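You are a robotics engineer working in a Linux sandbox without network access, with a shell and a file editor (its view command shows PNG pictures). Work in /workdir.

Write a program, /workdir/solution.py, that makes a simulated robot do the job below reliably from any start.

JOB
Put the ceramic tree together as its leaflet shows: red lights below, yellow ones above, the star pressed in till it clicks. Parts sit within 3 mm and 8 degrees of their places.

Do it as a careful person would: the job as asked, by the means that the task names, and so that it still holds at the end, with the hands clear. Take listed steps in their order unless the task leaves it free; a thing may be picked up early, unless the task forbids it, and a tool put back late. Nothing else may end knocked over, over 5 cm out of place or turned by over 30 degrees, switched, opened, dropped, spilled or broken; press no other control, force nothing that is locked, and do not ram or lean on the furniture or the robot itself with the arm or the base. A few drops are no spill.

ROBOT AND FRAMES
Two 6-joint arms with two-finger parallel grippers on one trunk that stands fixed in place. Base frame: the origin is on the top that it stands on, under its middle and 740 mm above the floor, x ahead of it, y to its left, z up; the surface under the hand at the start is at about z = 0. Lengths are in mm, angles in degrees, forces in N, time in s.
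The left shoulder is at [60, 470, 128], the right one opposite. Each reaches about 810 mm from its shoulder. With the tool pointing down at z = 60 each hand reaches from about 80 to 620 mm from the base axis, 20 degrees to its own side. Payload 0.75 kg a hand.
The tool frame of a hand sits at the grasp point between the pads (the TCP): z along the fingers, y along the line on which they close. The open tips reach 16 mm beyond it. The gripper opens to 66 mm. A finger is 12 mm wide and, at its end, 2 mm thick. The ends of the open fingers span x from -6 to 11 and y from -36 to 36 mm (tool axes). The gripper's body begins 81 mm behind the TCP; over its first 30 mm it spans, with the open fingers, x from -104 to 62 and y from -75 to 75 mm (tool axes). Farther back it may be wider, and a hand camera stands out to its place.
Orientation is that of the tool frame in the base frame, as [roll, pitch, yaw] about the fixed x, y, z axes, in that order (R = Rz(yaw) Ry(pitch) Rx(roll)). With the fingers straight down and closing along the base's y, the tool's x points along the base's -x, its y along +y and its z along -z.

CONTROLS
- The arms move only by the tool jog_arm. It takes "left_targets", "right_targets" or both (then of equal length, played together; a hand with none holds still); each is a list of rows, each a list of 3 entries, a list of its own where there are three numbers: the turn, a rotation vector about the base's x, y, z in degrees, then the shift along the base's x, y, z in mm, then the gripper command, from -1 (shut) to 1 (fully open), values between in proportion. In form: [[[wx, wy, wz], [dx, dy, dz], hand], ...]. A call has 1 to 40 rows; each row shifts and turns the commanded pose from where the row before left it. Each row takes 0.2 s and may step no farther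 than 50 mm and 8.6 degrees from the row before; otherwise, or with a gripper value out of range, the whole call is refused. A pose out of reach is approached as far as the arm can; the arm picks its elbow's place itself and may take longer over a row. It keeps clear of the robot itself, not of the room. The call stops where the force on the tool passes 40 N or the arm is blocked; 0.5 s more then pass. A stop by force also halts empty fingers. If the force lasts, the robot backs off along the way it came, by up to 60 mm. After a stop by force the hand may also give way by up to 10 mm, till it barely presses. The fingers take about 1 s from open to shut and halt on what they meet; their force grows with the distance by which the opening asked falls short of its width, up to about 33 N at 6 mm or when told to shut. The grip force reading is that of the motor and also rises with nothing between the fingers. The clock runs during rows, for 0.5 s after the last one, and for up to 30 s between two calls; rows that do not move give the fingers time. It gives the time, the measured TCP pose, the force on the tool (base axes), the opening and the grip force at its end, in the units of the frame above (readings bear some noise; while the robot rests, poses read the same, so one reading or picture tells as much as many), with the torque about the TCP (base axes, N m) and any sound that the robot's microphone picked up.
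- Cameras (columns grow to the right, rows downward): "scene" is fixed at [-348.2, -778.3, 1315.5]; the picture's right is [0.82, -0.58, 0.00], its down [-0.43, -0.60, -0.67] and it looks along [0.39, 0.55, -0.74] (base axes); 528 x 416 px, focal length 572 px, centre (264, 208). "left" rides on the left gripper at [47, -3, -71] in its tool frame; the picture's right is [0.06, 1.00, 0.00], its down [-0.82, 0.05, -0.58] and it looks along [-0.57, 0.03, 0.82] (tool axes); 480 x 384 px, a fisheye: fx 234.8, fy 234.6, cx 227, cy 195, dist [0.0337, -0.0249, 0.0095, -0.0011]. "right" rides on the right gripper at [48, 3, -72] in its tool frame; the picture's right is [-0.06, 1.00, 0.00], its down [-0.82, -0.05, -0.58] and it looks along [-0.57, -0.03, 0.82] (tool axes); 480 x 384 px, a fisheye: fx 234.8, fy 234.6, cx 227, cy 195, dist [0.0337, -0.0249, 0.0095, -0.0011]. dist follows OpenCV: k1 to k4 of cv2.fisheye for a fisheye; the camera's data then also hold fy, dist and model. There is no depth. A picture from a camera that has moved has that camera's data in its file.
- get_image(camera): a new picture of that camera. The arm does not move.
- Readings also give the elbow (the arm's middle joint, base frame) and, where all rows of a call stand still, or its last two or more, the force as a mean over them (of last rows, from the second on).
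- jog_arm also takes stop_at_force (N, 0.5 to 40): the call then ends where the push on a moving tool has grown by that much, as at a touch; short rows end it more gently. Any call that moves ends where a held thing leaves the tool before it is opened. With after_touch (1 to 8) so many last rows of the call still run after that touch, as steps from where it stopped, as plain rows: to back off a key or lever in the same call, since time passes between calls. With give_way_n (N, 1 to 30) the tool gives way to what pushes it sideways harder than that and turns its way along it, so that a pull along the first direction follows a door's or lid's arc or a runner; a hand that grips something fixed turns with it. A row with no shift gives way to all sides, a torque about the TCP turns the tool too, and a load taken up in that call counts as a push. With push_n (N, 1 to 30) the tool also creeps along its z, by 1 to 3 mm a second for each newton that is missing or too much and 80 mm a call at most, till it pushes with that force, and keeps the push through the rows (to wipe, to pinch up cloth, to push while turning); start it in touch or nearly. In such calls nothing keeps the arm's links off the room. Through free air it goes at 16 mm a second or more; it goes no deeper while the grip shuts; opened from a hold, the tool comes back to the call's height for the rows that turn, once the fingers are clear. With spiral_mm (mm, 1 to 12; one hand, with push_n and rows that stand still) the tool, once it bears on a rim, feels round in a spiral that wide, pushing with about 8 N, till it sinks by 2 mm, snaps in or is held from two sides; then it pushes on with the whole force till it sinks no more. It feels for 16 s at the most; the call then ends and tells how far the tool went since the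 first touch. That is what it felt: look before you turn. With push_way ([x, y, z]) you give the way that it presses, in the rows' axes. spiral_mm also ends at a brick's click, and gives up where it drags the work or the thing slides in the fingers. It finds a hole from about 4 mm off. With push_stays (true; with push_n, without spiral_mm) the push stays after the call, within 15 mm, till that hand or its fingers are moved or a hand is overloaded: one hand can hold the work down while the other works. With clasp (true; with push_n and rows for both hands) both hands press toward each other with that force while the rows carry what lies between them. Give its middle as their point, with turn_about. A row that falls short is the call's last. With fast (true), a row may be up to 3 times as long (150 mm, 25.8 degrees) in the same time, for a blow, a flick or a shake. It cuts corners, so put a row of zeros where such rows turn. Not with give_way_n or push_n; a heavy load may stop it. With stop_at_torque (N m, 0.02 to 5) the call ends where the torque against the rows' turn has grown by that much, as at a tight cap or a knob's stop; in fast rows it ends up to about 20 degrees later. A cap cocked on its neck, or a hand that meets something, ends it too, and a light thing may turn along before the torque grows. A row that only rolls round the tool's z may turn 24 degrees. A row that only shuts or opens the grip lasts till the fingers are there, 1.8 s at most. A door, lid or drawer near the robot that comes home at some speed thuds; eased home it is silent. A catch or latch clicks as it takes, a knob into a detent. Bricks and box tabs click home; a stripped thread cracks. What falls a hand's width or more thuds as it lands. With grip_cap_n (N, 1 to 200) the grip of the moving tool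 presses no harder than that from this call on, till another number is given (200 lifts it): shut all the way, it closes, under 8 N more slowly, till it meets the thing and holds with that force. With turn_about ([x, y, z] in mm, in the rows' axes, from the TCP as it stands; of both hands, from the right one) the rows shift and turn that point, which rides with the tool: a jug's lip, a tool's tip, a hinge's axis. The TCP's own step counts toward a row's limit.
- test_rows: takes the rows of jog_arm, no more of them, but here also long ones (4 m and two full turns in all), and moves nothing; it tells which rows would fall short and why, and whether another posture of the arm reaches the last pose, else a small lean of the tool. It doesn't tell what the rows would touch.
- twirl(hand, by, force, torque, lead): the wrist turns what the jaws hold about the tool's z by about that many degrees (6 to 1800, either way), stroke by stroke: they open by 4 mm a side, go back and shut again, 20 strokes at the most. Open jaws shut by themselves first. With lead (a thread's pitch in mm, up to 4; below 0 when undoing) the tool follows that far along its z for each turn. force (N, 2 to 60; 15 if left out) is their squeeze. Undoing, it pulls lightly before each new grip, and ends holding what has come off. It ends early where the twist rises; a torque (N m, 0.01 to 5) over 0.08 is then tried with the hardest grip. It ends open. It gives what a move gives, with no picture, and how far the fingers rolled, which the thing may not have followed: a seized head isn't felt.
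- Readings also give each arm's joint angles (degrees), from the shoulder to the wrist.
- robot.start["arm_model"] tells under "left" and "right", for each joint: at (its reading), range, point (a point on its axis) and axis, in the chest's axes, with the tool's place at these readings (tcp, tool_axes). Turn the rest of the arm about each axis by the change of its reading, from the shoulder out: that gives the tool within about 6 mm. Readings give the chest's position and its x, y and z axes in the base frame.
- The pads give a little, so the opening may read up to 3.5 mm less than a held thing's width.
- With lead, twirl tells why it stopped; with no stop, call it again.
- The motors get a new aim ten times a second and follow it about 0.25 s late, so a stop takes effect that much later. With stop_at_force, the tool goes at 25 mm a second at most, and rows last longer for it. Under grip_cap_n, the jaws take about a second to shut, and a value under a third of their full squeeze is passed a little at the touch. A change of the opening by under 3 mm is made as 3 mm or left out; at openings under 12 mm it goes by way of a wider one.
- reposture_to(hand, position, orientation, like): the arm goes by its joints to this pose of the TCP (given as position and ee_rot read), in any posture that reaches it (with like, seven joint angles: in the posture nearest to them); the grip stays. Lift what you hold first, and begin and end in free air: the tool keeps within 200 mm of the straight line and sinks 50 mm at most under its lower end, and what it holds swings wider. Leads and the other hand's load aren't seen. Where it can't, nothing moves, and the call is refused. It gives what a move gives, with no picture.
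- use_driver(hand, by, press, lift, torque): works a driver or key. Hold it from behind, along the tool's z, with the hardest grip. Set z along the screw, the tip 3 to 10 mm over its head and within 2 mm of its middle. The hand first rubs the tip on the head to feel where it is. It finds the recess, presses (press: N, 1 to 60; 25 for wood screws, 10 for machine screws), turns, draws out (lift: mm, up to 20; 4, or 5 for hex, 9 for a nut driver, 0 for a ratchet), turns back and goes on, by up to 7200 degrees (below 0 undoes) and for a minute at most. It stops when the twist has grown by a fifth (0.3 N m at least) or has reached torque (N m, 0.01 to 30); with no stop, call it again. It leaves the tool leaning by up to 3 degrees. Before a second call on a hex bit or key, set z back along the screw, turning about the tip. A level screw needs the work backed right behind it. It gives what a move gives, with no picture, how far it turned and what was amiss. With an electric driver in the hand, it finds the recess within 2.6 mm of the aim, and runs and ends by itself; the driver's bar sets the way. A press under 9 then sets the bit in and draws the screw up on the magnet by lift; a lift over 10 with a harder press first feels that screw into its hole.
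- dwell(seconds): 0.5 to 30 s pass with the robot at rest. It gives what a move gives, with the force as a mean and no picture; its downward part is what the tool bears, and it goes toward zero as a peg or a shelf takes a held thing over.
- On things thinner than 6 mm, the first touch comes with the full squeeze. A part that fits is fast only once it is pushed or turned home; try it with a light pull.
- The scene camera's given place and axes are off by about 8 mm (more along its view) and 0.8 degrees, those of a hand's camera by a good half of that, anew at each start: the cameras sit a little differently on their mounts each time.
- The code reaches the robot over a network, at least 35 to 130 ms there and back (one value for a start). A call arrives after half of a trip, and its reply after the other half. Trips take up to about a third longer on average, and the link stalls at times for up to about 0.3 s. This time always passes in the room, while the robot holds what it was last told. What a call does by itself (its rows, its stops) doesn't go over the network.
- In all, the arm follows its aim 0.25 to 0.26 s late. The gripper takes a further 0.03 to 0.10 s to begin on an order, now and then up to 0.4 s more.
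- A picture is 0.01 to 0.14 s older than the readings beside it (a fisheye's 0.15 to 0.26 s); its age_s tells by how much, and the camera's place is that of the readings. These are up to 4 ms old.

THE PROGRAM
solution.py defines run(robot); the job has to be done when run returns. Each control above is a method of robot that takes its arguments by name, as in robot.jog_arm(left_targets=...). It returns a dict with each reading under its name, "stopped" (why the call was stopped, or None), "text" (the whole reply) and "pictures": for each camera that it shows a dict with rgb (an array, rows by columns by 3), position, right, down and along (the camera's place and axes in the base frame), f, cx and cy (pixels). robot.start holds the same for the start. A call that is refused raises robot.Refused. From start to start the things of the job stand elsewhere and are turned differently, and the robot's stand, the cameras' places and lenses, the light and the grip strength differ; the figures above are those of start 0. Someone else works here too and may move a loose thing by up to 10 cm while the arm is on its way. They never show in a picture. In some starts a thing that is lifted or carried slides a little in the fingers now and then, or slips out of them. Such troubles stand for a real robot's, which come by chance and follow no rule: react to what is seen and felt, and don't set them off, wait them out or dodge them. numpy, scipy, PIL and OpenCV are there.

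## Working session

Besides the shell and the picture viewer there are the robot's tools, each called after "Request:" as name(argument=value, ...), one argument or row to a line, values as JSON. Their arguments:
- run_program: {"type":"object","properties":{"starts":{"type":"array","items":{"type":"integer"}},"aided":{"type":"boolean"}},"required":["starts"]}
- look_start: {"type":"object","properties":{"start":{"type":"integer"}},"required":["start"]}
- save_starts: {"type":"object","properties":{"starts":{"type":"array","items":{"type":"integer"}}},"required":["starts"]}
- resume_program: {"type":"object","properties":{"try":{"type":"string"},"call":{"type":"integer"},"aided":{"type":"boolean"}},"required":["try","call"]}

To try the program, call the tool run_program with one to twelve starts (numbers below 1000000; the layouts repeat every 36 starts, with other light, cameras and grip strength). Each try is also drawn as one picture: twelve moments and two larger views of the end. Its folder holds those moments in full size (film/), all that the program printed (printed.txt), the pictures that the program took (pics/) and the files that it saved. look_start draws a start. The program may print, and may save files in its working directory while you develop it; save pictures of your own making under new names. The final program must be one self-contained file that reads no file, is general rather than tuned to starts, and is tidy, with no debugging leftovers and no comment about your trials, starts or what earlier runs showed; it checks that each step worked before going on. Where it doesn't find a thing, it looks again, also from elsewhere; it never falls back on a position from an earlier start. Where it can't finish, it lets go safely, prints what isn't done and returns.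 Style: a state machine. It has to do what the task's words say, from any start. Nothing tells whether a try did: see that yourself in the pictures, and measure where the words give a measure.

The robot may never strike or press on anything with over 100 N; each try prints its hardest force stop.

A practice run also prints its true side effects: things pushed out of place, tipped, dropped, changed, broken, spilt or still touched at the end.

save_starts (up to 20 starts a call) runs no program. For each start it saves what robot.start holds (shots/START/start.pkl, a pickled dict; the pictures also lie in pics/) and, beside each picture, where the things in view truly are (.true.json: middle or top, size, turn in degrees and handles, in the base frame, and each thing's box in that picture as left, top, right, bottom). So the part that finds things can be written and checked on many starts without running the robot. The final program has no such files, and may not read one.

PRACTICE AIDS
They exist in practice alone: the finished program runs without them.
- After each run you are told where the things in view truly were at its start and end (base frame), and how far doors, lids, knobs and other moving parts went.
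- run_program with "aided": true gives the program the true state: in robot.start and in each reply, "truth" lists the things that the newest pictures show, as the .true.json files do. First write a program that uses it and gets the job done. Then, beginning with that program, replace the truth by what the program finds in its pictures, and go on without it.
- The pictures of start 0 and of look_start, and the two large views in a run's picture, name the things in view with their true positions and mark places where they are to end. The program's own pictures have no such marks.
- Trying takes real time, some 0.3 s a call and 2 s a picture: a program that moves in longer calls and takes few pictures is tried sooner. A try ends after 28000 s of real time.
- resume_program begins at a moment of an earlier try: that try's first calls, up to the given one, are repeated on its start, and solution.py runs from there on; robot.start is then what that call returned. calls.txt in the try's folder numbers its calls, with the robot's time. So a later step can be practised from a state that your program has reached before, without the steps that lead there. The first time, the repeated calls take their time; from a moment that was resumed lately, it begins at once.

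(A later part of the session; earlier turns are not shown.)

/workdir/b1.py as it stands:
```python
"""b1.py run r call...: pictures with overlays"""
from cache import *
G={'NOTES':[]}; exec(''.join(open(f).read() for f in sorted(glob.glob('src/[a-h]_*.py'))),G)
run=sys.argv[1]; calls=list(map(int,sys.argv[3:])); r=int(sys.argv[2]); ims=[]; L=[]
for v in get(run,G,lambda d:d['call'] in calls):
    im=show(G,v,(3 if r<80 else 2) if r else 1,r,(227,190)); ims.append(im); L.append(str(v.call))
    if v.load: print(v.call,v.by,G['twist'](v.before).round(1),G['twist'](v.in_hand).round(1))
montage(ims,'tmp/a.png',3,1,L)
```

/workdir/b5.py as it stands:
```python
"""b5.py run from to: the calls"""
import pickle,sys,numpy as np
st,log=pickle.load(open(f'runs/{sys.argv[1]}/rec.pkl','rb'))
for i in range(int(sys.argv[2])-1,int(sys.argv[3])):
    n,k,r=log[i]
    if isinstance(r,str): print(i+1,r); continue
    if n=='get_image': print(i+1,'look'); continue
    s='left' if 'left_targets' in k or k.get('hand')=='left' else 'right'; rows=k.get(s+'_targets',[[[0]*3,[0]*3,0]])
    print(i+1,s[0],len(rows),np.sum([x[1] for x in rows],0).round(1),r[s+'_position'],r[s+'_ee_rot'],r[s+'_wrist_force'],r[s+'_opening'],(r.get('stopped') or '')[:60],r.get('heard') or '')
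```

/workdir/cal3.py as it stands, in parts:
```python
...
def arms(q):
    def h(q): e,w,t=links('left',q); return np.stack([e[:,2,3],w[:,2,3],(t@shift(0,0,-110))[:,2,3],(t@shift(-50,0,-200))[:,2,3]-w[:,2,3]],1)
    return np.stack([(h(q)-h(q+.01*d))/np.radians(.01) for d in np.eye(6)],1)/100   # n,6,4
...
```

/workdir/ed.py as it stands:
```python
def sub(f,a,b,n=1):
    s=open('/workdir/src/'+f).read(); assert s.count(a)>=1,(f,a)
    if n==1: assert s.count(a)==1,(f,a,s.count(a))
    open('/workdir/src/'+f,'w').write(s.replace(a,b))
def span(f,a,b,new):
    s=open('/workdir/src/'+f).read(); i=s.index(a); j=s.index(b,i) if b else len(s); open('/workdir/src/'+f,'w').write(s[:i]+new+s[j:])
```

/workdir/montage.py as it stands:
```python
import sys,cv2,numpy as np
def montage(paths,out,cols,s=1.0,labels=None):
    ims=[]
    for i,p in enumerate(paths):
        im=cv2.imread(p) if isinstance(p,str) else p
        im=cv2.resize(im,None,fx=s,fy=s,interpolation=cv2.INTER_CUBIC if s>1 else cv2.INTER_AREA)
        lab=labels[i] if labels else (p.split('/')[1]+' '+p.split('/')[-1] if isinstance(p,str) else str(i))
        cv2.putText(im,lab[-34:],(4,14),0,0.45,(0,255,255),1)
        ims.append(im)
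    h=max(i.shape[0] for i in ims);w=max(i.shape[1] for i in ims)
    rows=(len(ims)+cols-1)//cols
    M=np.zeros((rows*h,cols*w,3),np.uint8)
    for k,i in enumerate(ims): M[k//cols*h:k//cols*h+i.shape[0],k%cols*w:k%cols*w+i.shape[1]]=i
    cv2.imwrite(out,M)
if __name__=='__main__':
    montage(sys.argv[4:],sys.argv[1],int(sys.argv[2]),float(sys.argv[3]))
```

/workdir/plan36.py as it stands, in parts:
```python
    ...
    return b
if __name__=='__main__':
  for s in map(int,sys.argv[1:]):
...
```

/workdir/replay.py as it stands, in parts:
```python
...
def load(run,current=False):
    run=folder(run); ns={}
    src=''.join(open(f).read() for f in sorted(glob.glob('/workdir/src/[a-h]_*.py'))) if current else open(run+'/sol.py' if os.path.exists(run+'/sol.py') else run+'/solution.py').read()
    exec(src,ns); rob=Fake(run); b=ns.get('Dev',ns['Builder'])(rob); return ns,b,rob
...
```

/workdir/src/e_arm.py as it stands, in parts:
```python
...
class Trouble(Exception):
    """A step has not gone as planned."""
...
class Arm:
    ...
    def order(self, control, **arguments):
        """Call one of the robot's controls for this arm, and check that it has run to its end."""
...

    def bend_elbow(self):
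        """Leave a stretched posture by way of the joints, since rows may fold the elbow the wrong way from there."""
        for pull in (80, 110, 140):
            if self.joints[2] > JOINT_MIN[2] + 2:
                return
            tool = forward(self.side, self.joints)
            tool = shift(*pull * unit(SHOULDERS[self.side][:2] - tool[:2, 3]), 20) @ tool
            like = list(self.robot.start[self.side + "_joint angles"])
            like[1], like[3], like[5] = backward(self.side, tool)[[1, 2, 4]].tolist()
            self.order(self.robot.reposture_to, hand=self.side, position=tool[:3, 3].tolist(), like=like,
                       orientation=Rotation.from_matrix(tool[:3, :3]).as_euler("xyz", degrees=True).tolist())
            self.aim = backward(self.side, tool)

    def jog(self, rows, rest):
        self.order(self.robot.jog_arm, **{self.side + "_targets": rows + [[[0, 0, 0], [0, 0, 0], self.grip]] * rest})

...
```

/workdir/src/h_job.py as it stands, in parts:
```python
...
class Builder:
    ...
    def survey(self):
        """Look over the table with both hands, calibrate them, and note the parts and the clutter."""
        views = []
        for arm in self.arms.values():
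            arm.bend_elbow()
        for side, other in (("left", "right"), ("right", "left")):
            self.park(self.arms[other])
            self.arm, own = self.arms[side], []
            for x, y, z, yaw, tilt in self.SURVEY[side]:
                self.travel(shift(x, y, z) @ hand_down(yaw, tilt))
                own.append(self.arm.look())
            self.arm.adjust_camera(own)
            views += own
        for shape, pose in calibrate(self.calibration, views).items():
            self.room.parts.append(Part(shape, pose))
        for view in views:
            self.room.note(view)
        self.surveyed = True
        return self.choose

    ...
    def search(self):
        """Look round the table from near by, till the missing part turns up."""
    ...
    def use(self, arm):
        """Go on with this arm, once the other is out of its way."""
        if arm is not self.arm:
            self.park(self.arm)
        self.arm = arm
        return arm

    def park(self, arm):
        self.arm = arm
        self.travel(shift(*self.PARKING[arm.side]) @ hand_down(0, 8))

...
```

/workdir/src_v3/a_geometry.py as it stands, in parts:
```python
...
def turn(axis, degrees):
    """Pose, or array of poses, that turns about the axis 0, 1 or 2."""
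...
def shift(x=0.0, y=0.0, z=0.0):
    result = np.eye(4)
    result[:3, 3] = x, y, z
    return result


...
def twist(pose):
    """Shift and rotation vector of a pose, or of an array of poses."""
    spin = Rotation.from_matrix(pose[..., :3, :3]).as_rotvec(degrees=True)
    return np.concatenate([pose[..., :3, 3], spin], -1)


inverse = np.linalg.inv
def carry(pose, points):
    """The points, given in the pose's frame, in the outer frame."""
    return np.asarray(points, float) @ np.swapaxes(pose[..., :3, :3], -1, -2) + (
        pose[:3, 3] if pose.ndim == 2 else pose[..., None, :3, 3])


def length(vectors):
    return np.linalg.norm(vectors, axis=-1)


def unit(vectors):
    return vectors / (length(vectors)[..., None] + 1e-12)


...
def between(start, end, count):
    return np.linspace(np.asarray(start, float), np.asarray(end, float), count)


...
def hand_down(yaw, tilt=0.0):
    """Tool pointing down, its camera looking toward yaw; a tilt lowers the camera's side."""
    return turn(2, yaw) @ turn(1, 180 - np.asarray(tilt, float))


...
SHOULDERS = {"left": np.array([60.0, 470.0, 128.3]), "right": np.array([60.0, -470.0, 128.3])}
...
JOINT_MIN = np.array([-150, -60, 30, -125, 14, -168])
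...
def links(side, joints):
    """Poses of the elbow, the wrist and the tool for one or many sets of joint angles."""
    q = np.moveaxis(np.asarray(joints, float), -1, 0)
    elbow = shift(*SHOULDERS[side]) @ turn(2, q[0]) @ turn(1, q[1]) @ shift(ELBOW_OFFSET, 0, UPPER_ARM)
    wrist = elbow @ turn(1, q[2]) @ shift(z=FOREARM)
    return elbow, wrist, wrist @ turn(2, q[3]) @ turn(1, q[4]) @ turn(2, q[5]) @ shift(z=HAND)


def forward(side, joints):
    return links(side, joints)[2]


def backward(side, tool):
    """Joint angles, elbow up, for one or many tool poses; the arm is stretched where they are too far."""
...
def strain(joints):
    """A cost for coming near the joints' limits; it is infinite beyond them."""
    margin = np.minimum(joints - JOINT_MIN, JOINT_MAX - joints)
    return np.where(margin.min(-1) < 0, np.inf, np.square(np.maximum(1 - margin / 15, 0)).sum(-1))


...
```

```bash
cd /workdir; export OMP_NUM_THREADS=1 OPENBLAS_NUM_THREADS=1; python3 b5.py 023_start20 170 179;python3 b5.py 023_start20 198 209; python3 - <<'E'
import pickle
st,log=pickle.load(open('runs/023_start20/rec.pkl','rb'))
for c in (173,177,178,208): print(c,[l for l in log[c-1][2]['text'].split('\n') if not l.startswith(('right','chest'))])
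st,log=pickle.load(open('runs/023_start13/rec.pkl','rb'))
for c in (1,2,3,5,6): print(c,log[c-1][1] if c!=5 else '',log[c-1][2]['right_joint angles'])
E
python3 b1.py 023_start20 0 169 171 197 199
```

```text
170 l 21 [21.3 60.1  1.9] [186.5, 392.4, 75.8] [-178.6, 11.9, 166.6] [-0.5, 0.5, 3.3] 65.8  
171 look
172 l 3 [0 0 0] [186.2, 393.3, 74.6] [-178.8, 11.7, 166.5] [-1.0, 0.3, 0.2] 22.6  
173 l 2 [ -0.2  -0.5 -11.5] [186.7, 392.4, 65.0] [-179.2, 12.8, 166.2] [0.5, 0.2, 3.2] 22.6  
174 l 2 [-0.3 -0.6 -5.4] [186.3, 391.1, 58.9] [-179.2, 12.8, 166.2] [-0.2, 0.7, 2.5] 22.6  
175 l 4 [ -0.2   0.6 -15.8] [186.2, 391.3, 53.3] [-179.2, 12.8, 166.2] [0.6, 0.0, 2.9] 22.6  
176 l 2 [ 0.8 -0.2 -9.7] [186.3, 391.2, 52.8] [-179.3, 12.8, 166.2] [0.2, 0.7, 2.6] 22.6  
177 l 2 [ -0.2   0.4 -10.8] [186.2, 391.0, 52.5] [-179.3, 12.7, 166.2] [0.0, 1.4, 2.4] 22.6  
178 l 2 [-0.2  0.3  3.6] [185.4, 392.5, 53.1] [-179.6, 12.7, 166.6] [1.3, -1.4, -1.4] 22.6  
179 l 2 [0.  0.  4.6] [183.1, 394.9, 54.8] [-179.9, 12.3, 166.4] [0.5, -1.0, -2.2] 22.6  
198 l 19 [21.3 57.2  2.2] [186.2, 388.2, 74.9] [-178.8, 12.6, 165.0] [2.1, 0.0, 1.5] 66.0  
199 look
200 l 3 [0 0 0] [186.2, 388.6, 74.6] [-179.0, 12.6, 165.1] [1.6, -1.2, 0.6] 22.4  
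201 l 4 [ -0.9   3.3 -13.4] [185.1, 392.0, 61.4] [-179.1, 11.8, 163.5] [-0.5, -0.2, 2.6] 22.4  
202 l 2 [ 3.2 -1.7 -1. ] [186.8, 391.3, 59.2] [-179.2, 11.6, 163.4] [-0.5, 0.1, 1.0] 22.4  
203 l 4 [ -2.2   1.6 -18.1] [185.8, 392.1, 51.0] [-179.0, 11.8, 163.6] [-0.2, 0.3, 3.2] 22.4  
204 l 2 [ 1.5 -1.4 -8.7] [185.7, 392.2, 50.9] [-179.0, 11.8, 163.6] [-0.3, -0.1, 1.8] 22.4  
205 l 2 [  0.3  -0.1 -10. ] [185.6, 392.3, 50.7] [-179.0, 11.8, 163.6] [-0.6, -0.4, 3.1] 22.4  
206 l 2 [ 0.3 -0.4 -7.8] [185.5, 392.4, 50.6] [-179.0, 11.7, 163.6] [-0.9, -0.1, 2.5] 22.4  
207 l 2 [ 0.4 -0.4 -7.8] [185.4, 392.4, 50.5] [-179.0, 11.7, 163.6] [0.0, -0.4, 2.2] 22.4  
208 l 2 [ 0.6  0.  -7.7] [185.3, 392.2, 50.3] [-179.0, 11.7, 163.6] [0.0, 0.3, 2.5] 22.4  
209 l 2 [ 0.6  0.  -7.6] [185.3, 392.3, 50.2] [-179.0, 11.7, 163.6] [0.9, 0.0, 2.0] 22.4  
173 ['clock: 323.4', 'left_position: [186.7, 392.4, 65.0]', 'left_ee_rot: [-179.2, 12.8, 166.2]', 'left_wrist_force: [0.5, 0.2, 3.2]', 'left_moment: [0.04, 0.13, 0.01]', 'left_opening: 22.6', 'left_finger_force: 0.0', 'left_joint angles: [37.3, -44.2, 0.0, 158.8, -5.4, 53.5, 26.1]', 'left_elbow: [-72.0, 571.0, 384.9]', "left joints allow a turn about the tool's z of: [40.0, -10.0]"]
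177 ['clock: 327.0', 'left_position: [186.2, 391.0, 52.5]', 'left_ee_rot: [-179.3, 12.7, 166.2]', 'left_wrist_force: [0.0, 1.4, 2.4]', 'left_moment: [0.07, 0.09, 0.04]', 'left_opening: 22.6', 'left_finger_force: 0.1', 'left_joint angles: [38.1, -42.1, 0.0, 160.6, -5.9, 49.8, 27.5]', 'left_elbow: [-63.9, 567.0, 390.2]', "left hand out of reach, approached as far as the arm can: row 1 (row 1: the arm would meet the robot's body; short by 11.0 mm and 0.0 degrees)", "left joints allow a turn about the tool's z of: [30.0, 0.0]"]
178 ['clock: 328.0', 'left_position: [185.4, 392.5, 53.1]', 'left_ee_rot: [-179.6, 12.7, 166.6]', 'left_wrist_force: [1.3, -1.4, -1.4]', 'left_moment: [-0.13, -0.09, -0.02]', 'left_opening: 22.6', 'left_finger_force: 0.0', 'left_joint angles: [38.3, -42.4, 0.0, 160.6, -6.4, 50.3, 28.5]', 'left_elbow: [-63.9, 568.1, 389.9]', "left joints allow a turn about the tool's z of: [30.0, 0.0]"]
208 ['clock: 376.0', 'left_position: [185.3, 392.2, 50.3]', 'left_ee_rot: [-179.0, 11.7, 163.6]', 'left_wrist_force: [0.0, 0.3, 2.5]', 'left_moment: [0.01, 0.09, 0.07]', 'left_opening: 22.4', 'left_finger_force: 0.1', 'left_joint angles: [35.7, -41.5, 0.0, 160.7, -3.8, 49.5, 21.3]', 'left_elbow: [-64.9, 560.1, 392.1]', "left hand out of reach, approached as far as the arm can: row 1 (row 1: the arm would meet the robot's body; short by 9.0 mm and 0.0 degrees)", "left joints allow a turn about the tool's z of: [20.0, 0.0]"]
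1 {'hand': 'right', 'position': [254.26528266911853, -65.51405102620369, 237.09999999999982], 'like': [64.4, 19.260776443979054, 0.0, 62.04382162575571, 0.0, 99.67975004574905, 64.1], 'orientation': [-179.1, -0.39999999999998787, -179.8]} [64.4, 53.0, 0.0, 1.9, 0.0, 126.6, 64.1]
2 {'hand': 'right', 'position': [235.50859818205157, -104.27186331315211, 253.7999999999999], 'like': [64.4, 10.537065559089287, 0.0, 71.51912004724348, 0.0, 99.46536217109079, 64.1], 'orientation': [-178.6, -0.5999999999999881, -179.8]} [64.4, 53.0, 0.0, 1.9, 0.0, 126.6, 64.1]
3 {'hand': 'right', 'position': [222.52912495897468, -131.31873512582985, 253.89999999999998], 'like': [64.4, 4.3478519430324205, 0.0, 79.73225314641594, 0.0, 97.44144746199441, 64.1], 'orientation': [-178.60000000000002, -0.5999999999999881, -179.8]} [64.4, 53.0, 0.0, 1.8, 0.0, 126.6, 64.1]
5  [64.4, 53.6, 0.0, 1.8, -0.1, 126.7, 64.1]
6 {'hand': 'right', 'position': [248.88604603506877, -76.42401951440036, 248.99999999999997], 'like': [64.4, 17.721654270296412, 0.0, 62.08906317229493, 0.0, 102.24800314879722, 64.1], 'orientation': [-178.1, -0.7999999999999884, -179.79999999999998]} [64.5, 19.6, 0.0, 61.9, -0.2, 102.5, 64.2]
```

View /workdir/runs/023_start20/film.png

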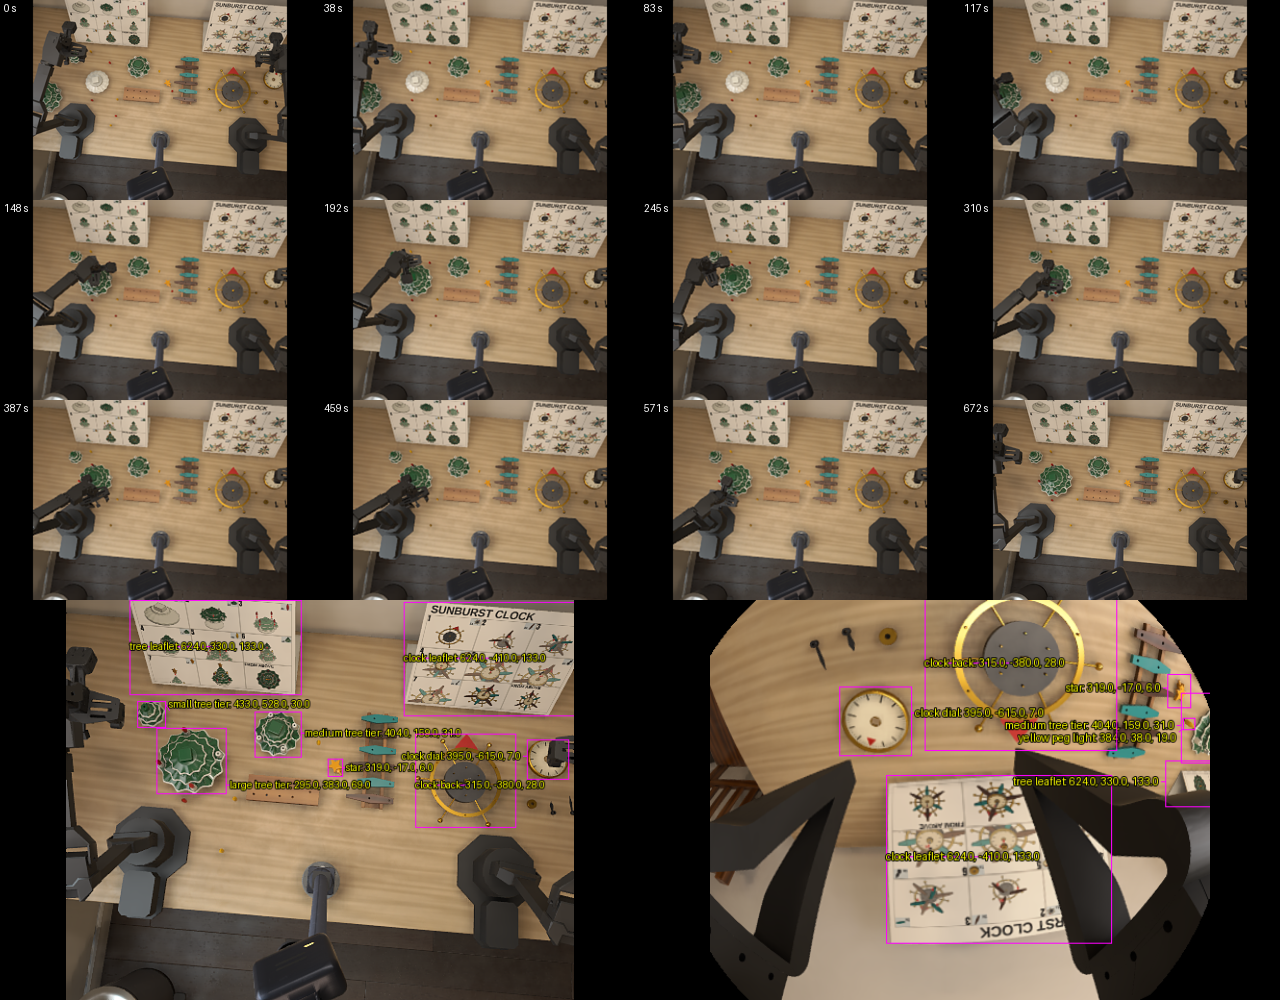

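```bash
cd /workdir; export OMP_NUM_THREADS=1 OPENBLAS_NUM_THREADS=1; python3 - <<'E'
from ed import *
span('e_arm.py','    def bend_elbow(self):','    def jog(','''    def bend_elbow(self):
        """Leave a stretched posture by way of the joints, since rows may fold the elbow the wrong way from there."""
        if self.joints[2] > JOINT_MIN[2] + 2:
            return
        tool = forward(self.side, self.joints)
        tool = shift(*80 * unit(SHOULDERS[self.side][:2] - tool[:2, 3]), 20) @ tool
        like = list(self.robot.start[self.side + "_joint angles"])
        like[1], like[3], like[5] = backward(self.side, tool)[[1, 2, 4]].tolist()
        self.order(self.robot.reposture_to, hand=self.side, position=tool[:3, 3].tolist(), like=like,
                   orientation=Rotation.from_matrix(tool[:3, :3]).as_euler("xyz", degrees=True).tolist())
        self.aim = self.joints
        if self.joints[2] < JOINT_MIN[2] + 2:
            raise Trouble(f"the {self.side} arm is still stretched")

''')
sub('h_job.py','''        for arm in self.arms.values():
            arm.bend_elbow()
''','''        for self.arm in self.arms.values():
            self.arm.bend_elbow()
''')
E
cat > x3.py <<'E'
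class Dev(Builder):
    def survey(self):
        arm=self.arms['left']; self.park(self.arms['right']); self.park(arm); out=[]
        dice=np.random.default_rng(1); t0=time.time()
        while len(out)<700:
            yaw,tilt,roll,z,bearing=dice.uniform(-180,180),dice.uniform(-45,55),dice.choice([0,0,0,1])*dice.uniform(-25,25),dice.choice([18,28,28,50,85,130,180,230]),dice.uniform(-75,15)
            S=shift(60,470)@turn(2,bearing); R=hand_down(yaw,tilt)@turn(0,roll)
            far=S@shift(340,0,z)@R; q=backward('left',far)
            if not np.isfinite(strain(q)): continue
            poses=list(forward('left',between(arm.aim,q,9)))+[S@shift(r,0,z)@R for r in range(330,50,-10)]
            rows=[[twist(b@inverse(a))[3:].round(2).tolist(),(b-a)[:3,3].round(2).tolist(),-0.33] for a,b in zip(poses,poses[1:])]
            try: r=self.robot.robot.test_rows(left_targets=rows)
            except self.robot.Refused as e: r={'text':'refused '+str(e)}
            out.append(((yaw,tilt,roll,z,bearing),r['text']))
            if len(out)<4: print(out[-1], list(r))
        pickle.dump(out,open('probe.pkl','wb'))
E
./mk.sh x3.py
```

```text
(no output)
```

Request:
run_program(
  starts=[20],
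  aided=true,
)

```text
start 20: the program ran to its end; ended at 86 s after 702 calls; force stops 0; side effects: none; picture: runs/024_start20/film.png
truly, at the start (base frame, mm): tree base middle [296.0, 383.0, 26.0], turned 105.0 degrees; large tree tier middle [183.0, 657.0, 33.0], turned 33.0 degrees; red peg light middle [411.0, 324.0, 19.0], turned 115.0 degrees; red peg light middle [111.0, 252.0, 19.0], turned 35.0 degrees; red peg light middle [186.0, 394.0, 19.0], turned 44.0 degrees; red peg light middle [275.0, -43.0, 19.0], turned -106.0 degrees; medium tree tier middle [404.0, 159.0, 31.0], turned -20.0 degrees; yellow peg light middle [468.0, 440.0, 19.0], turned -50.0 degrees; yellow peg light middle [202.0, 255.0, 19.0], turned 52.0 degrees; yellow peg light middle [384.0, 38.0, 19.0], turned 15.0 degrees; small tree tier middle [433.0, 528.0, 30.0], turned -72.0 degrees; star middle [319.0, -17.0, 6.0], turned 126.0 degrees; clock back middle [315.0, -380.0, 28.0], turned -90.0 degrees; clock dial middle [395.0, -615.0, 7.0], turned -115.0 degrees; clock leaflet middle [624.0, -410.0, 133.0], turned -90.0 degrees; tree leaflet middle [624.0, 330.0, 133.0], turned -90.0 degrees
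truly, at the end (base frame, mm): tree base middle [296.0, 383.0, 26.0], turned 105.0 degrees; large tree tier middle [183.0, 657.0, 33.0], turned 33.0 degrees; red peg light middle [411.0, 324.0, 19.0], turned 115.0 degrees; red peg light middle [111.0, 252.0, 19.0], turned 35.0 degrees; red peg light middle [186.0, 394.0, 19.0], turned 44.0 degrees; red peg light middle [275.0, -43.0, 19.0], turned -106.0 degrees; medium tree tier middle [404.0, 159.0, 31.0], turned -20.0 degrees; yellow peg light middle [468.0, 440.0, 19.0], turned -50.0 degrees; yellow peg light middle [202.0, 255.0, 19.0], turned 52.0 degrees; yellow peg light middle [384.0, 38.0, 19.0], turned 15.0 degrees; small tree tier middle [433.0, 528.0, 30.0], turned -72.0 degrees; star middle [319.0, -17.0, 6.0], turned 126.0 degrees; clock back middle [315.0, -380.0, 28.0], turned -90.0 degrees; clock dial middle [395.0, -615.0, 7.0], turned -115.0 degrees; clock leaflet middle [624.0, -410.0, 133.0], turned -90.0 degrees; tree leaflet middle [624.0, 330.0, 133.0], turned -90.0 degrees
((-27.602478369872756, 37.77025938204417, np.float64(0.0), np.int64(50), -72.51967980812384), "left hand would fall short: row 23, 24, 25, 26, 27, 28, 29, 30, 31, 32, 33, 34, 35, 36 (row 23: the arm would meet the robot's body; short by 12.0 mm and 0.0 degrees; no clear posture reaches the last pose from here)") ['stopped', 'text', 'left hand would fall short', 'truth', 'pictures']
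((91.26471912293039, 8.814331321927824, np.float64(14.421435171420214), np.int64(28), -47.71246536375195), "left hand would fall short: row 22, 23, 24, 25, 26, 27, 28, 29, 30, 31, 32, 33, 34, 35, 36 (row 22: the arm would meet the robot's body; short by 7.0 mm and 0.0 degrees; no clear posture reaches the last pose from here)") ['stopped', 'text', 'left hand would fall short', 'truth', 'pictures']
((-16.74075978696547, -31.595830275283525, np.float64(-0.0), np.int64(50), -51.39179936023355), "left hand would fall short: row 30, 31, 32, 33, 34, 35, 36 (row 30: the arm would meet the robot's body; short by 8.0 mm and 0.0 degrees; no clear posture reaches the last pose from here)") ['stopped', 'text', 'left hand would fall short', 'truth', 'pictures']
```

```bash
cd /workdir; export OMP_NUM_THREADS=1 OPENBLAS_NUM_THREADS=1; cat > c1.py <<'E'
from dev import *
import re,collections
out=pickle.load(open('runs/024_start20/probe.pkl','rb')); D=[]; why=collections.Counter()
for (yaw,tilt,roll,z,bearing),t in out:
    m=re.search(r'\(row (\d+): ([^;]*); short by ([\d.]+) mm and ([\d.]+)',t)
    if not m: why[t[:60]]+=1; continue
    k=int(m[1]); why[m[2][:40]+(' early' if k<10 else '')]+=1
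    if k<10 or 'body' not in m[2]: continue
    r=330-10*(k-9)+float(m[3]); T=shift(60,470)@turn(2,bearing)@shift(r,0,z)@hand_down(yaw,tilt)@turn(0,roll); D.append((yaw,tilt,roll,z,bearing,r,*backward('left',T)))
D=np.array(D)
if __name__=='__main__':
    print(why)
    import matplotlib; matplotlib.use('Agg'); import matplotlib.pyplot as P
    f,A=P.subplots(2,3,figsize=(16,9))
    for a,zs in zip(A[0],((18,28),(50,85),(130,180,230))):
        m=np.isin(D[:,3],zs); s=a.scatter(D[m,0],D[m,5],c=D[m,1],cmap='jet'); a.set_title(str(zs)); a.grid()
    P.colorbar(s)
    A[1,0].scatter(D[:,8],D[:,10],c=D[:,3],cmap='jet'); A[1,0].set_xlabel('q3'); A[1,0].set_ylabel('q5')
    A[1,1].scatter(D[:,8],D[:,7],c=D[:,3],cmap='jet'); A[1,1].set_xlabel('q3'); A[1,1].set_ylabel('q2')
    A[1,2].scatter(D[:,0],D[:,8],c=D[:,1],cmap='jet')
    P.tight_layout(); P.savefig('tmp/a.png',dpi=80)
E
python3 c1.py
```

```text
Counter({"the arm would meet the robot's body": 568, 'every row is in reach': 100, 'joint 5 at its end (1 is at the shoulder': 25, "the arm can't take that pose from this p": 5, 'joint 6 at its end (1 is at the shoulder': 2})Traceback (most recent call last):
  File "/workdir/c1.py", line 13, in <module>
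    import matplotlib; matplotlib.use('Agg'); import matplotlib.pyplot as P
    ^^^^^^^^^^^^^^^^^
ModuleNotFoundError: No module named 'matplotlib'
```

```bash
cd /workdir; export OMP_NUM_THREADS=1 OPENBLAS_NUM_THREADS=1; python3 - <<'E'
s=open('c1.py').read(); s=s[:s.index('    import matplotlib')]+'''    def sc(x,y,c,name):
        im=np.full((400,480,3),255,np.uint8); n=lambda v:(v-v.min())/(np.ptp(v)+1e-9); col=cv2.applyColorMap((n(c)*255).astype(np.uint8),cv2.COLORMAP_JET)[:,0]
        for a,b,k in zip(n(x),n(y),col): cv2.circle(im,(int(20+a*440),int(380-b*350)),3,k.tolist(),-1)
        cv2.putText(im,f'{name} x {x.min():.0f}..{x.max():.0f} y {y.min():.0f}..{y.max():.0f} c {c.min():.0f}..{c.max():.0f}',(5,15),0,0.45,(0,0,0)); return im
    top=[sc(D[m,0],D[m,5],D[m,1],f'{zs} yaw,r,tilt') for zs in ((18,28),(50,85),(130,180,230)) for m in [np.isin(D[:,3],zs)]]
    low=[sc(D[:,8],D[:,10],D[:,3],'q3,q5,z'),sc(D[:,8],D[:,7],D[:,3],'q3,q2,z'),sc(D[:,0],D[:,8],D[:,1],'yaw,q3,tilt')]
    cv2.imwrite('tmp/a.png',np.vstack([np.hstack(top),np.hstack(low)]))
'''
open('c1.py','w').write(s)
E
python3 c1.py
```

```text
Counter({"the arm would meet the robot's body": 568, 'every row is in reach': 100, 'joint 5 at its end (1 is at the shoulder': 25, "the arm can't take that pose from this p": 5, 'joint 6 at its end (1 is at the shoulder': 2})
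```

View /workdir/tmp/a.png

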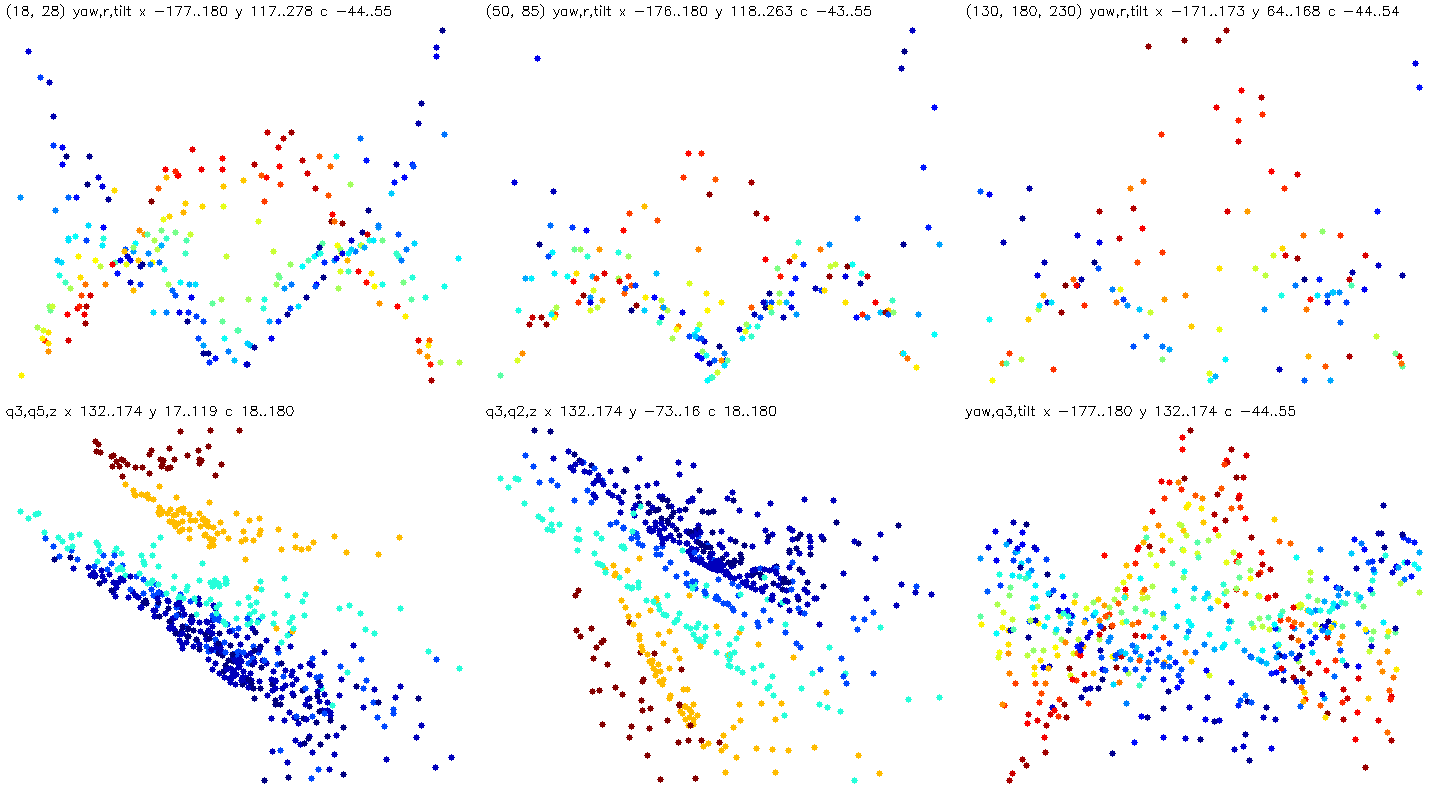

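```bash
cd /workdir; export OMP_NUM_THREADS=1 OPENBLAS_NUM_THREADS=1; cat > c2.py <<'E'
from c1 import *
Q=D[:,6:12]; el,wr,T=links('left',Q); S=SHOULDERS['left']
# free samples: end of scans that were all in reach
F=[]
for (yaw,tilt,roll,z,bearing),t in out:
    if 'every row' in t:
        for r in (60,100,140): F.append(shift(60,470)@turn(2,bearing)@shift(r,0,z)@hand_down(yaw,tilt)@turn(0,roll))
F=np.array(F); 
def clear(x,T,K):
    sp=x[:4*K].reshape(K,4); C=np.r_[sp[:,:3],sp[:,:3]*[1,-1,1]]; R=np.r_[sp[:,3],sp[:,3]]
    W=carry(T,C)-[60,470,0]; rad=length(W[...,:2]); d=[]
    for r,h in x[4*K:].reshape(-1,2):
        a,b=rad-r,W[...,2]-h; d.append(np.hypot(np.maximum(a,0),np.maximum(b,0))+np.minimum(np.maximum(a,b),0)-R)
    return np.min(d,axis=(0,2))
best=None; dice=np.random.default_rng(0)
for K,init in ((4,[(5,12,12,8),(55,10,-85,25),(0,55,-90,25),(-70,0,-100,25)]),(5,[(5,12,12,8),(55,10,-85,25),(0,55,-90,25),(-70,0,-100,25),(0,0,-160,35)]),(6,[(5,12,12,8),(55,10,-85,25),(0,55,-90,25),(-70,0,-100,25),(0,0,-160,35),(0,30,-45,15)])):
    best=None
    for trial in range(12):
        x0=np.r_[np.ravel(init),110,20,70,70,50,140]; x1=x0+dice.normal(0,8,len(x0))*(trial>0)
        f=lambda x:np.r_[clear(x,T,K),np.minimum(clear(x,F,K),0)*0.5,(x-x0)*0.03]
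        r=least_squares(f,x1,loss='soft_l1',f_scale=2,max_nfev=60)
        if best is None or r.cost<best.cost: best=r
    e=clear(best.x,T,K); print(K,best.cost,np.percentile(e,[0,1,5,50,95,99,100]).round(1)); print(best.x[:4*K].reshape(K,4).round(),best.x[4*K:].round())
print(D[np.argsort(-e)[:12]].round())
E
time python3 c2.py
```

```text
4 3301.002802742473 [-15.2 -12.1  -9.2   0.2   9.5  13.9  22.1]
[[   0.   32.  -21.  -20.]
 [  97.  -22.  -58.  -68.]
 [  -0.   39.  -88.  -10.]
 [ -75.    0. -128.  -14.]] [158. 124. 118. 141.  89. 216.]
5 3013.2282375419577 [-16.6 -11.4  -8.2   0.1   9.1  14.4  28.1]
[[   1.   31.  -15.  -16.]
 [  84.   27.  -70.  -54.]
 [  -2.   42.  -85.   -4.]
 [-124.   35. -111.  -49.]
 [  31.   13. -145.  -19.]] [151. 115. 135. 137.  83. 207.]
6 2904.5093551074433 [-18.1 -10.8  -8.1   0.1   8.7  15.7  28.3]
[[   1.   31.  -13.  -15.]
 [  89.  -24.  -72.  -53.]
 [  -3.   62.  -91.  -18.]
 [ -81.   -5. -128.  -11.]
 [  -2.   41. -108.   -7.]
 [  -1.   40.  -82.   -3.]] [149. 112. 136. 133.  82. 205.]
[[ -53.   30.  -24.  180.  -60.  121.   27.  -73.  151.  -39.  105.  125.]
 [-133.  -40.  -14.  180.  -39.  121. -128.  -63.  151.   40.  108.   56.]
 [-153.  -39.    0.  180.  -47.  105. -144.  -63.  150.   35.  114.   64.]
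 [-138.  -43.   -0.  180.  -72.  112. -155.  -54.  149.   36.  109.   60.]
 [ -51.   49.    0.  180.  -57.  115.   23.  -45.  149.  -37.  110.  130.]
 [  22.   46.    0.  180.    9.  114.  -99.  -64.  153.   38.  119. -120.]
 [ -28.   37.   -0.  180.  -49.  102.   45.  -64.  149.  -33.  113.  114.]
 [ -44.   43.   -2.  180.   11.  109.   96.  -54.  149.  -35.  110.  124.]
 [ -10.   29.   -0.  180.   -6.   89.  104.  -73.  147.  -28.  118.  109.]
 [ 130.   46.   18.  130.  -52.  101.  -97.  -20.  144.   21.  100. -173.]
 [ 111.   38.   10.  130.  -66.  107. -114.  -30.  146.   23.   96. -159.]
 [ -63.  -15.    0.   28.  -31.  179.  -44.  -12.  147.   14.   55.   41.]]
real	0m49.345s
user	0m47.437s
sys	0m0.092s
```

```bash
cd /workdir; export OMP_NUM_THREADS=1 OPENBLAS_NUM_THREADS=1; cat > c3.py <<'E'
from c1 import *
Q=D[:,6:12]; el,wr,T=links('left',Q)
for t in [t for _,t in out if 'joint 5' in t or "can't" in t][:3]: print(t[-170:])
sh=[float(re.search(r'short by ([\d.]+)',t)[1]) for _,t in out if 'body' in t]; print(np.percentile(sh,[0,10,50,90,100]))
def clear(x,T,K,all=False):
    sp=x[:3*K].reshape(K,3); C=np.r_[sp,sp*[1,-1,1]]
    W=carry(T,C)-[60,470,0]; d=[]
    for cx,r,h in x[3*K:].reshape(-1,3):
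        a,b=length(W[...,:2]-[cx,0])-r,W[...,2]-h; d.append(np.hypot(np.maximum(a,0),np.maximum(b,0))+np.minimum(np.maximum(a,b),0))
    return np.array(d) if all else np.min(d,axis=(0,2))
m=D[:,3]<100; dice=np.random.default_rng(0)
for K,init in ((5,[(5,35,12),(0,50,-30),(55,10,-85),(0,75,-90),(-90,0,-110)]),(7,[(5,35,12),(0,50,-30),(55,10,-85),(0,75,-90),(-90,0,-110),(-30,30,-150),(30,30,-150)])):
    best=None
    for trial in range(14):
        x0=np.r_[np.ravel(init),0,130,20,0,100,90,0,70,160]; x1=x0+dice.normal(0,10,len(x0))*(trial>0)
        f=lambda x:np.r_[clear(x,T[m],K),(x-x0)*0.03]
        r=least_squares(f,x1,loss='soft_l1',f_scale=2,max_nfev=60)
        if best is None or r.cost<best.cost: best=r
    e=clear(best.x,T[m],K); print(K,best.cost,np.percentile(e,[0,1,5,50,95,99,100]).round(1)); print(best.x[:3*K].reshape(K,3).round(),best.x[3*K:].round())
    a=clear(best.x,T[m],K,True); w=a.transpose(1,0,2).reshape(m.sum(),-1).argmin(1); print(collections.Counter(zip((w//(2*K)).tolist(),(w%K).tolist())))
    print([round(np.median(e[(D[m,4]>b)&(D[m,4]<b+10)]),1) for b in range(-75,15,10)])
E
time python3 c3.py
```

```text
d would fall short: row 34, 35, 36 (row 34: joint 5 at its end (1 is at the shoulder); short by 11.0 mm and 0.0 degrees; another posture of the arm reaches the last pose)
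uld fall short: row 33, 34, 35, 36 (row 33: joint 5 at its end (1 is at the shoulder); short by 11.0 mm and 0.0 degrees; another posture of the arm reaches the last pose)
uld fall short: row 34, 35, 36 (row 34: the arm can't take that pose from this posture; short by 8.0 mm and 0.0 degrees; another posture of the arm reaches the last pose)
[ 3.  4.  8. 12. 14.]
5 1875.5679844849333 [-14.  -10.6  -7.1  -0.1   8.4   9.2  12. ]
[[   2.   27.  -14.]
 [  -0.   45.  -49.]
 [  45.    0.  -82.]
 [  -1.   55.  -95.]
 [ -98.   -7. -112.]] [ 27. 169.  33.  10. 127.  99.  14.  66. 131.]
Counter({(1, 0): 151, (1, 1): 107, (0, 0): 105, (1, 3): 29, (1, 4): 23, (1, 2): 21, (2, 4): 8, (0, 2): 1, (2, 2): 1})
[np.float64(-0.3), np.float64(0.4), np.float64(0.5), np.float64(0.3), np.float64(1.1), np.float64(-0.5), np.float64(-0.5), np.float64(-0.8), np.float64(-0.6)]
7 1691.7161753139958 [-11.4  -9.1  -7.1   0.    7.9   9.5  12.5]
[[   2.   32.  -10.]
 [ -10.   45.  -45.]
 [  49.   -0.  -82.]
 [  16.   49.  -66.]
 [-101.   -9. -109.]
 [  -1.   63.  -91.]
 [  27.    9. -146.]] [ -2. 136.  27.   8. 125.  95.  12.  66. 128.]
Counter({(1, 0): 164, (1, 1): 92, (1, 3): 79, (1, 5): 41, (1, 4): 24, (1, 2): 19, (0, 0): 13, (2, 4): 8, (2, 2): 3, (1, 6): 2, (2, 5): 1})
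[np.float64(-0.1), np.float64(0.7), np.float64(0.2), np.float64(0.1), np.float64(0.5), np.float64(-0.2), np.float64(-0.6), np.float64(-0.3), np.float64(-0.3)]
real	0m28.446s
user	0m26.899s
sys	0m0.083s
```

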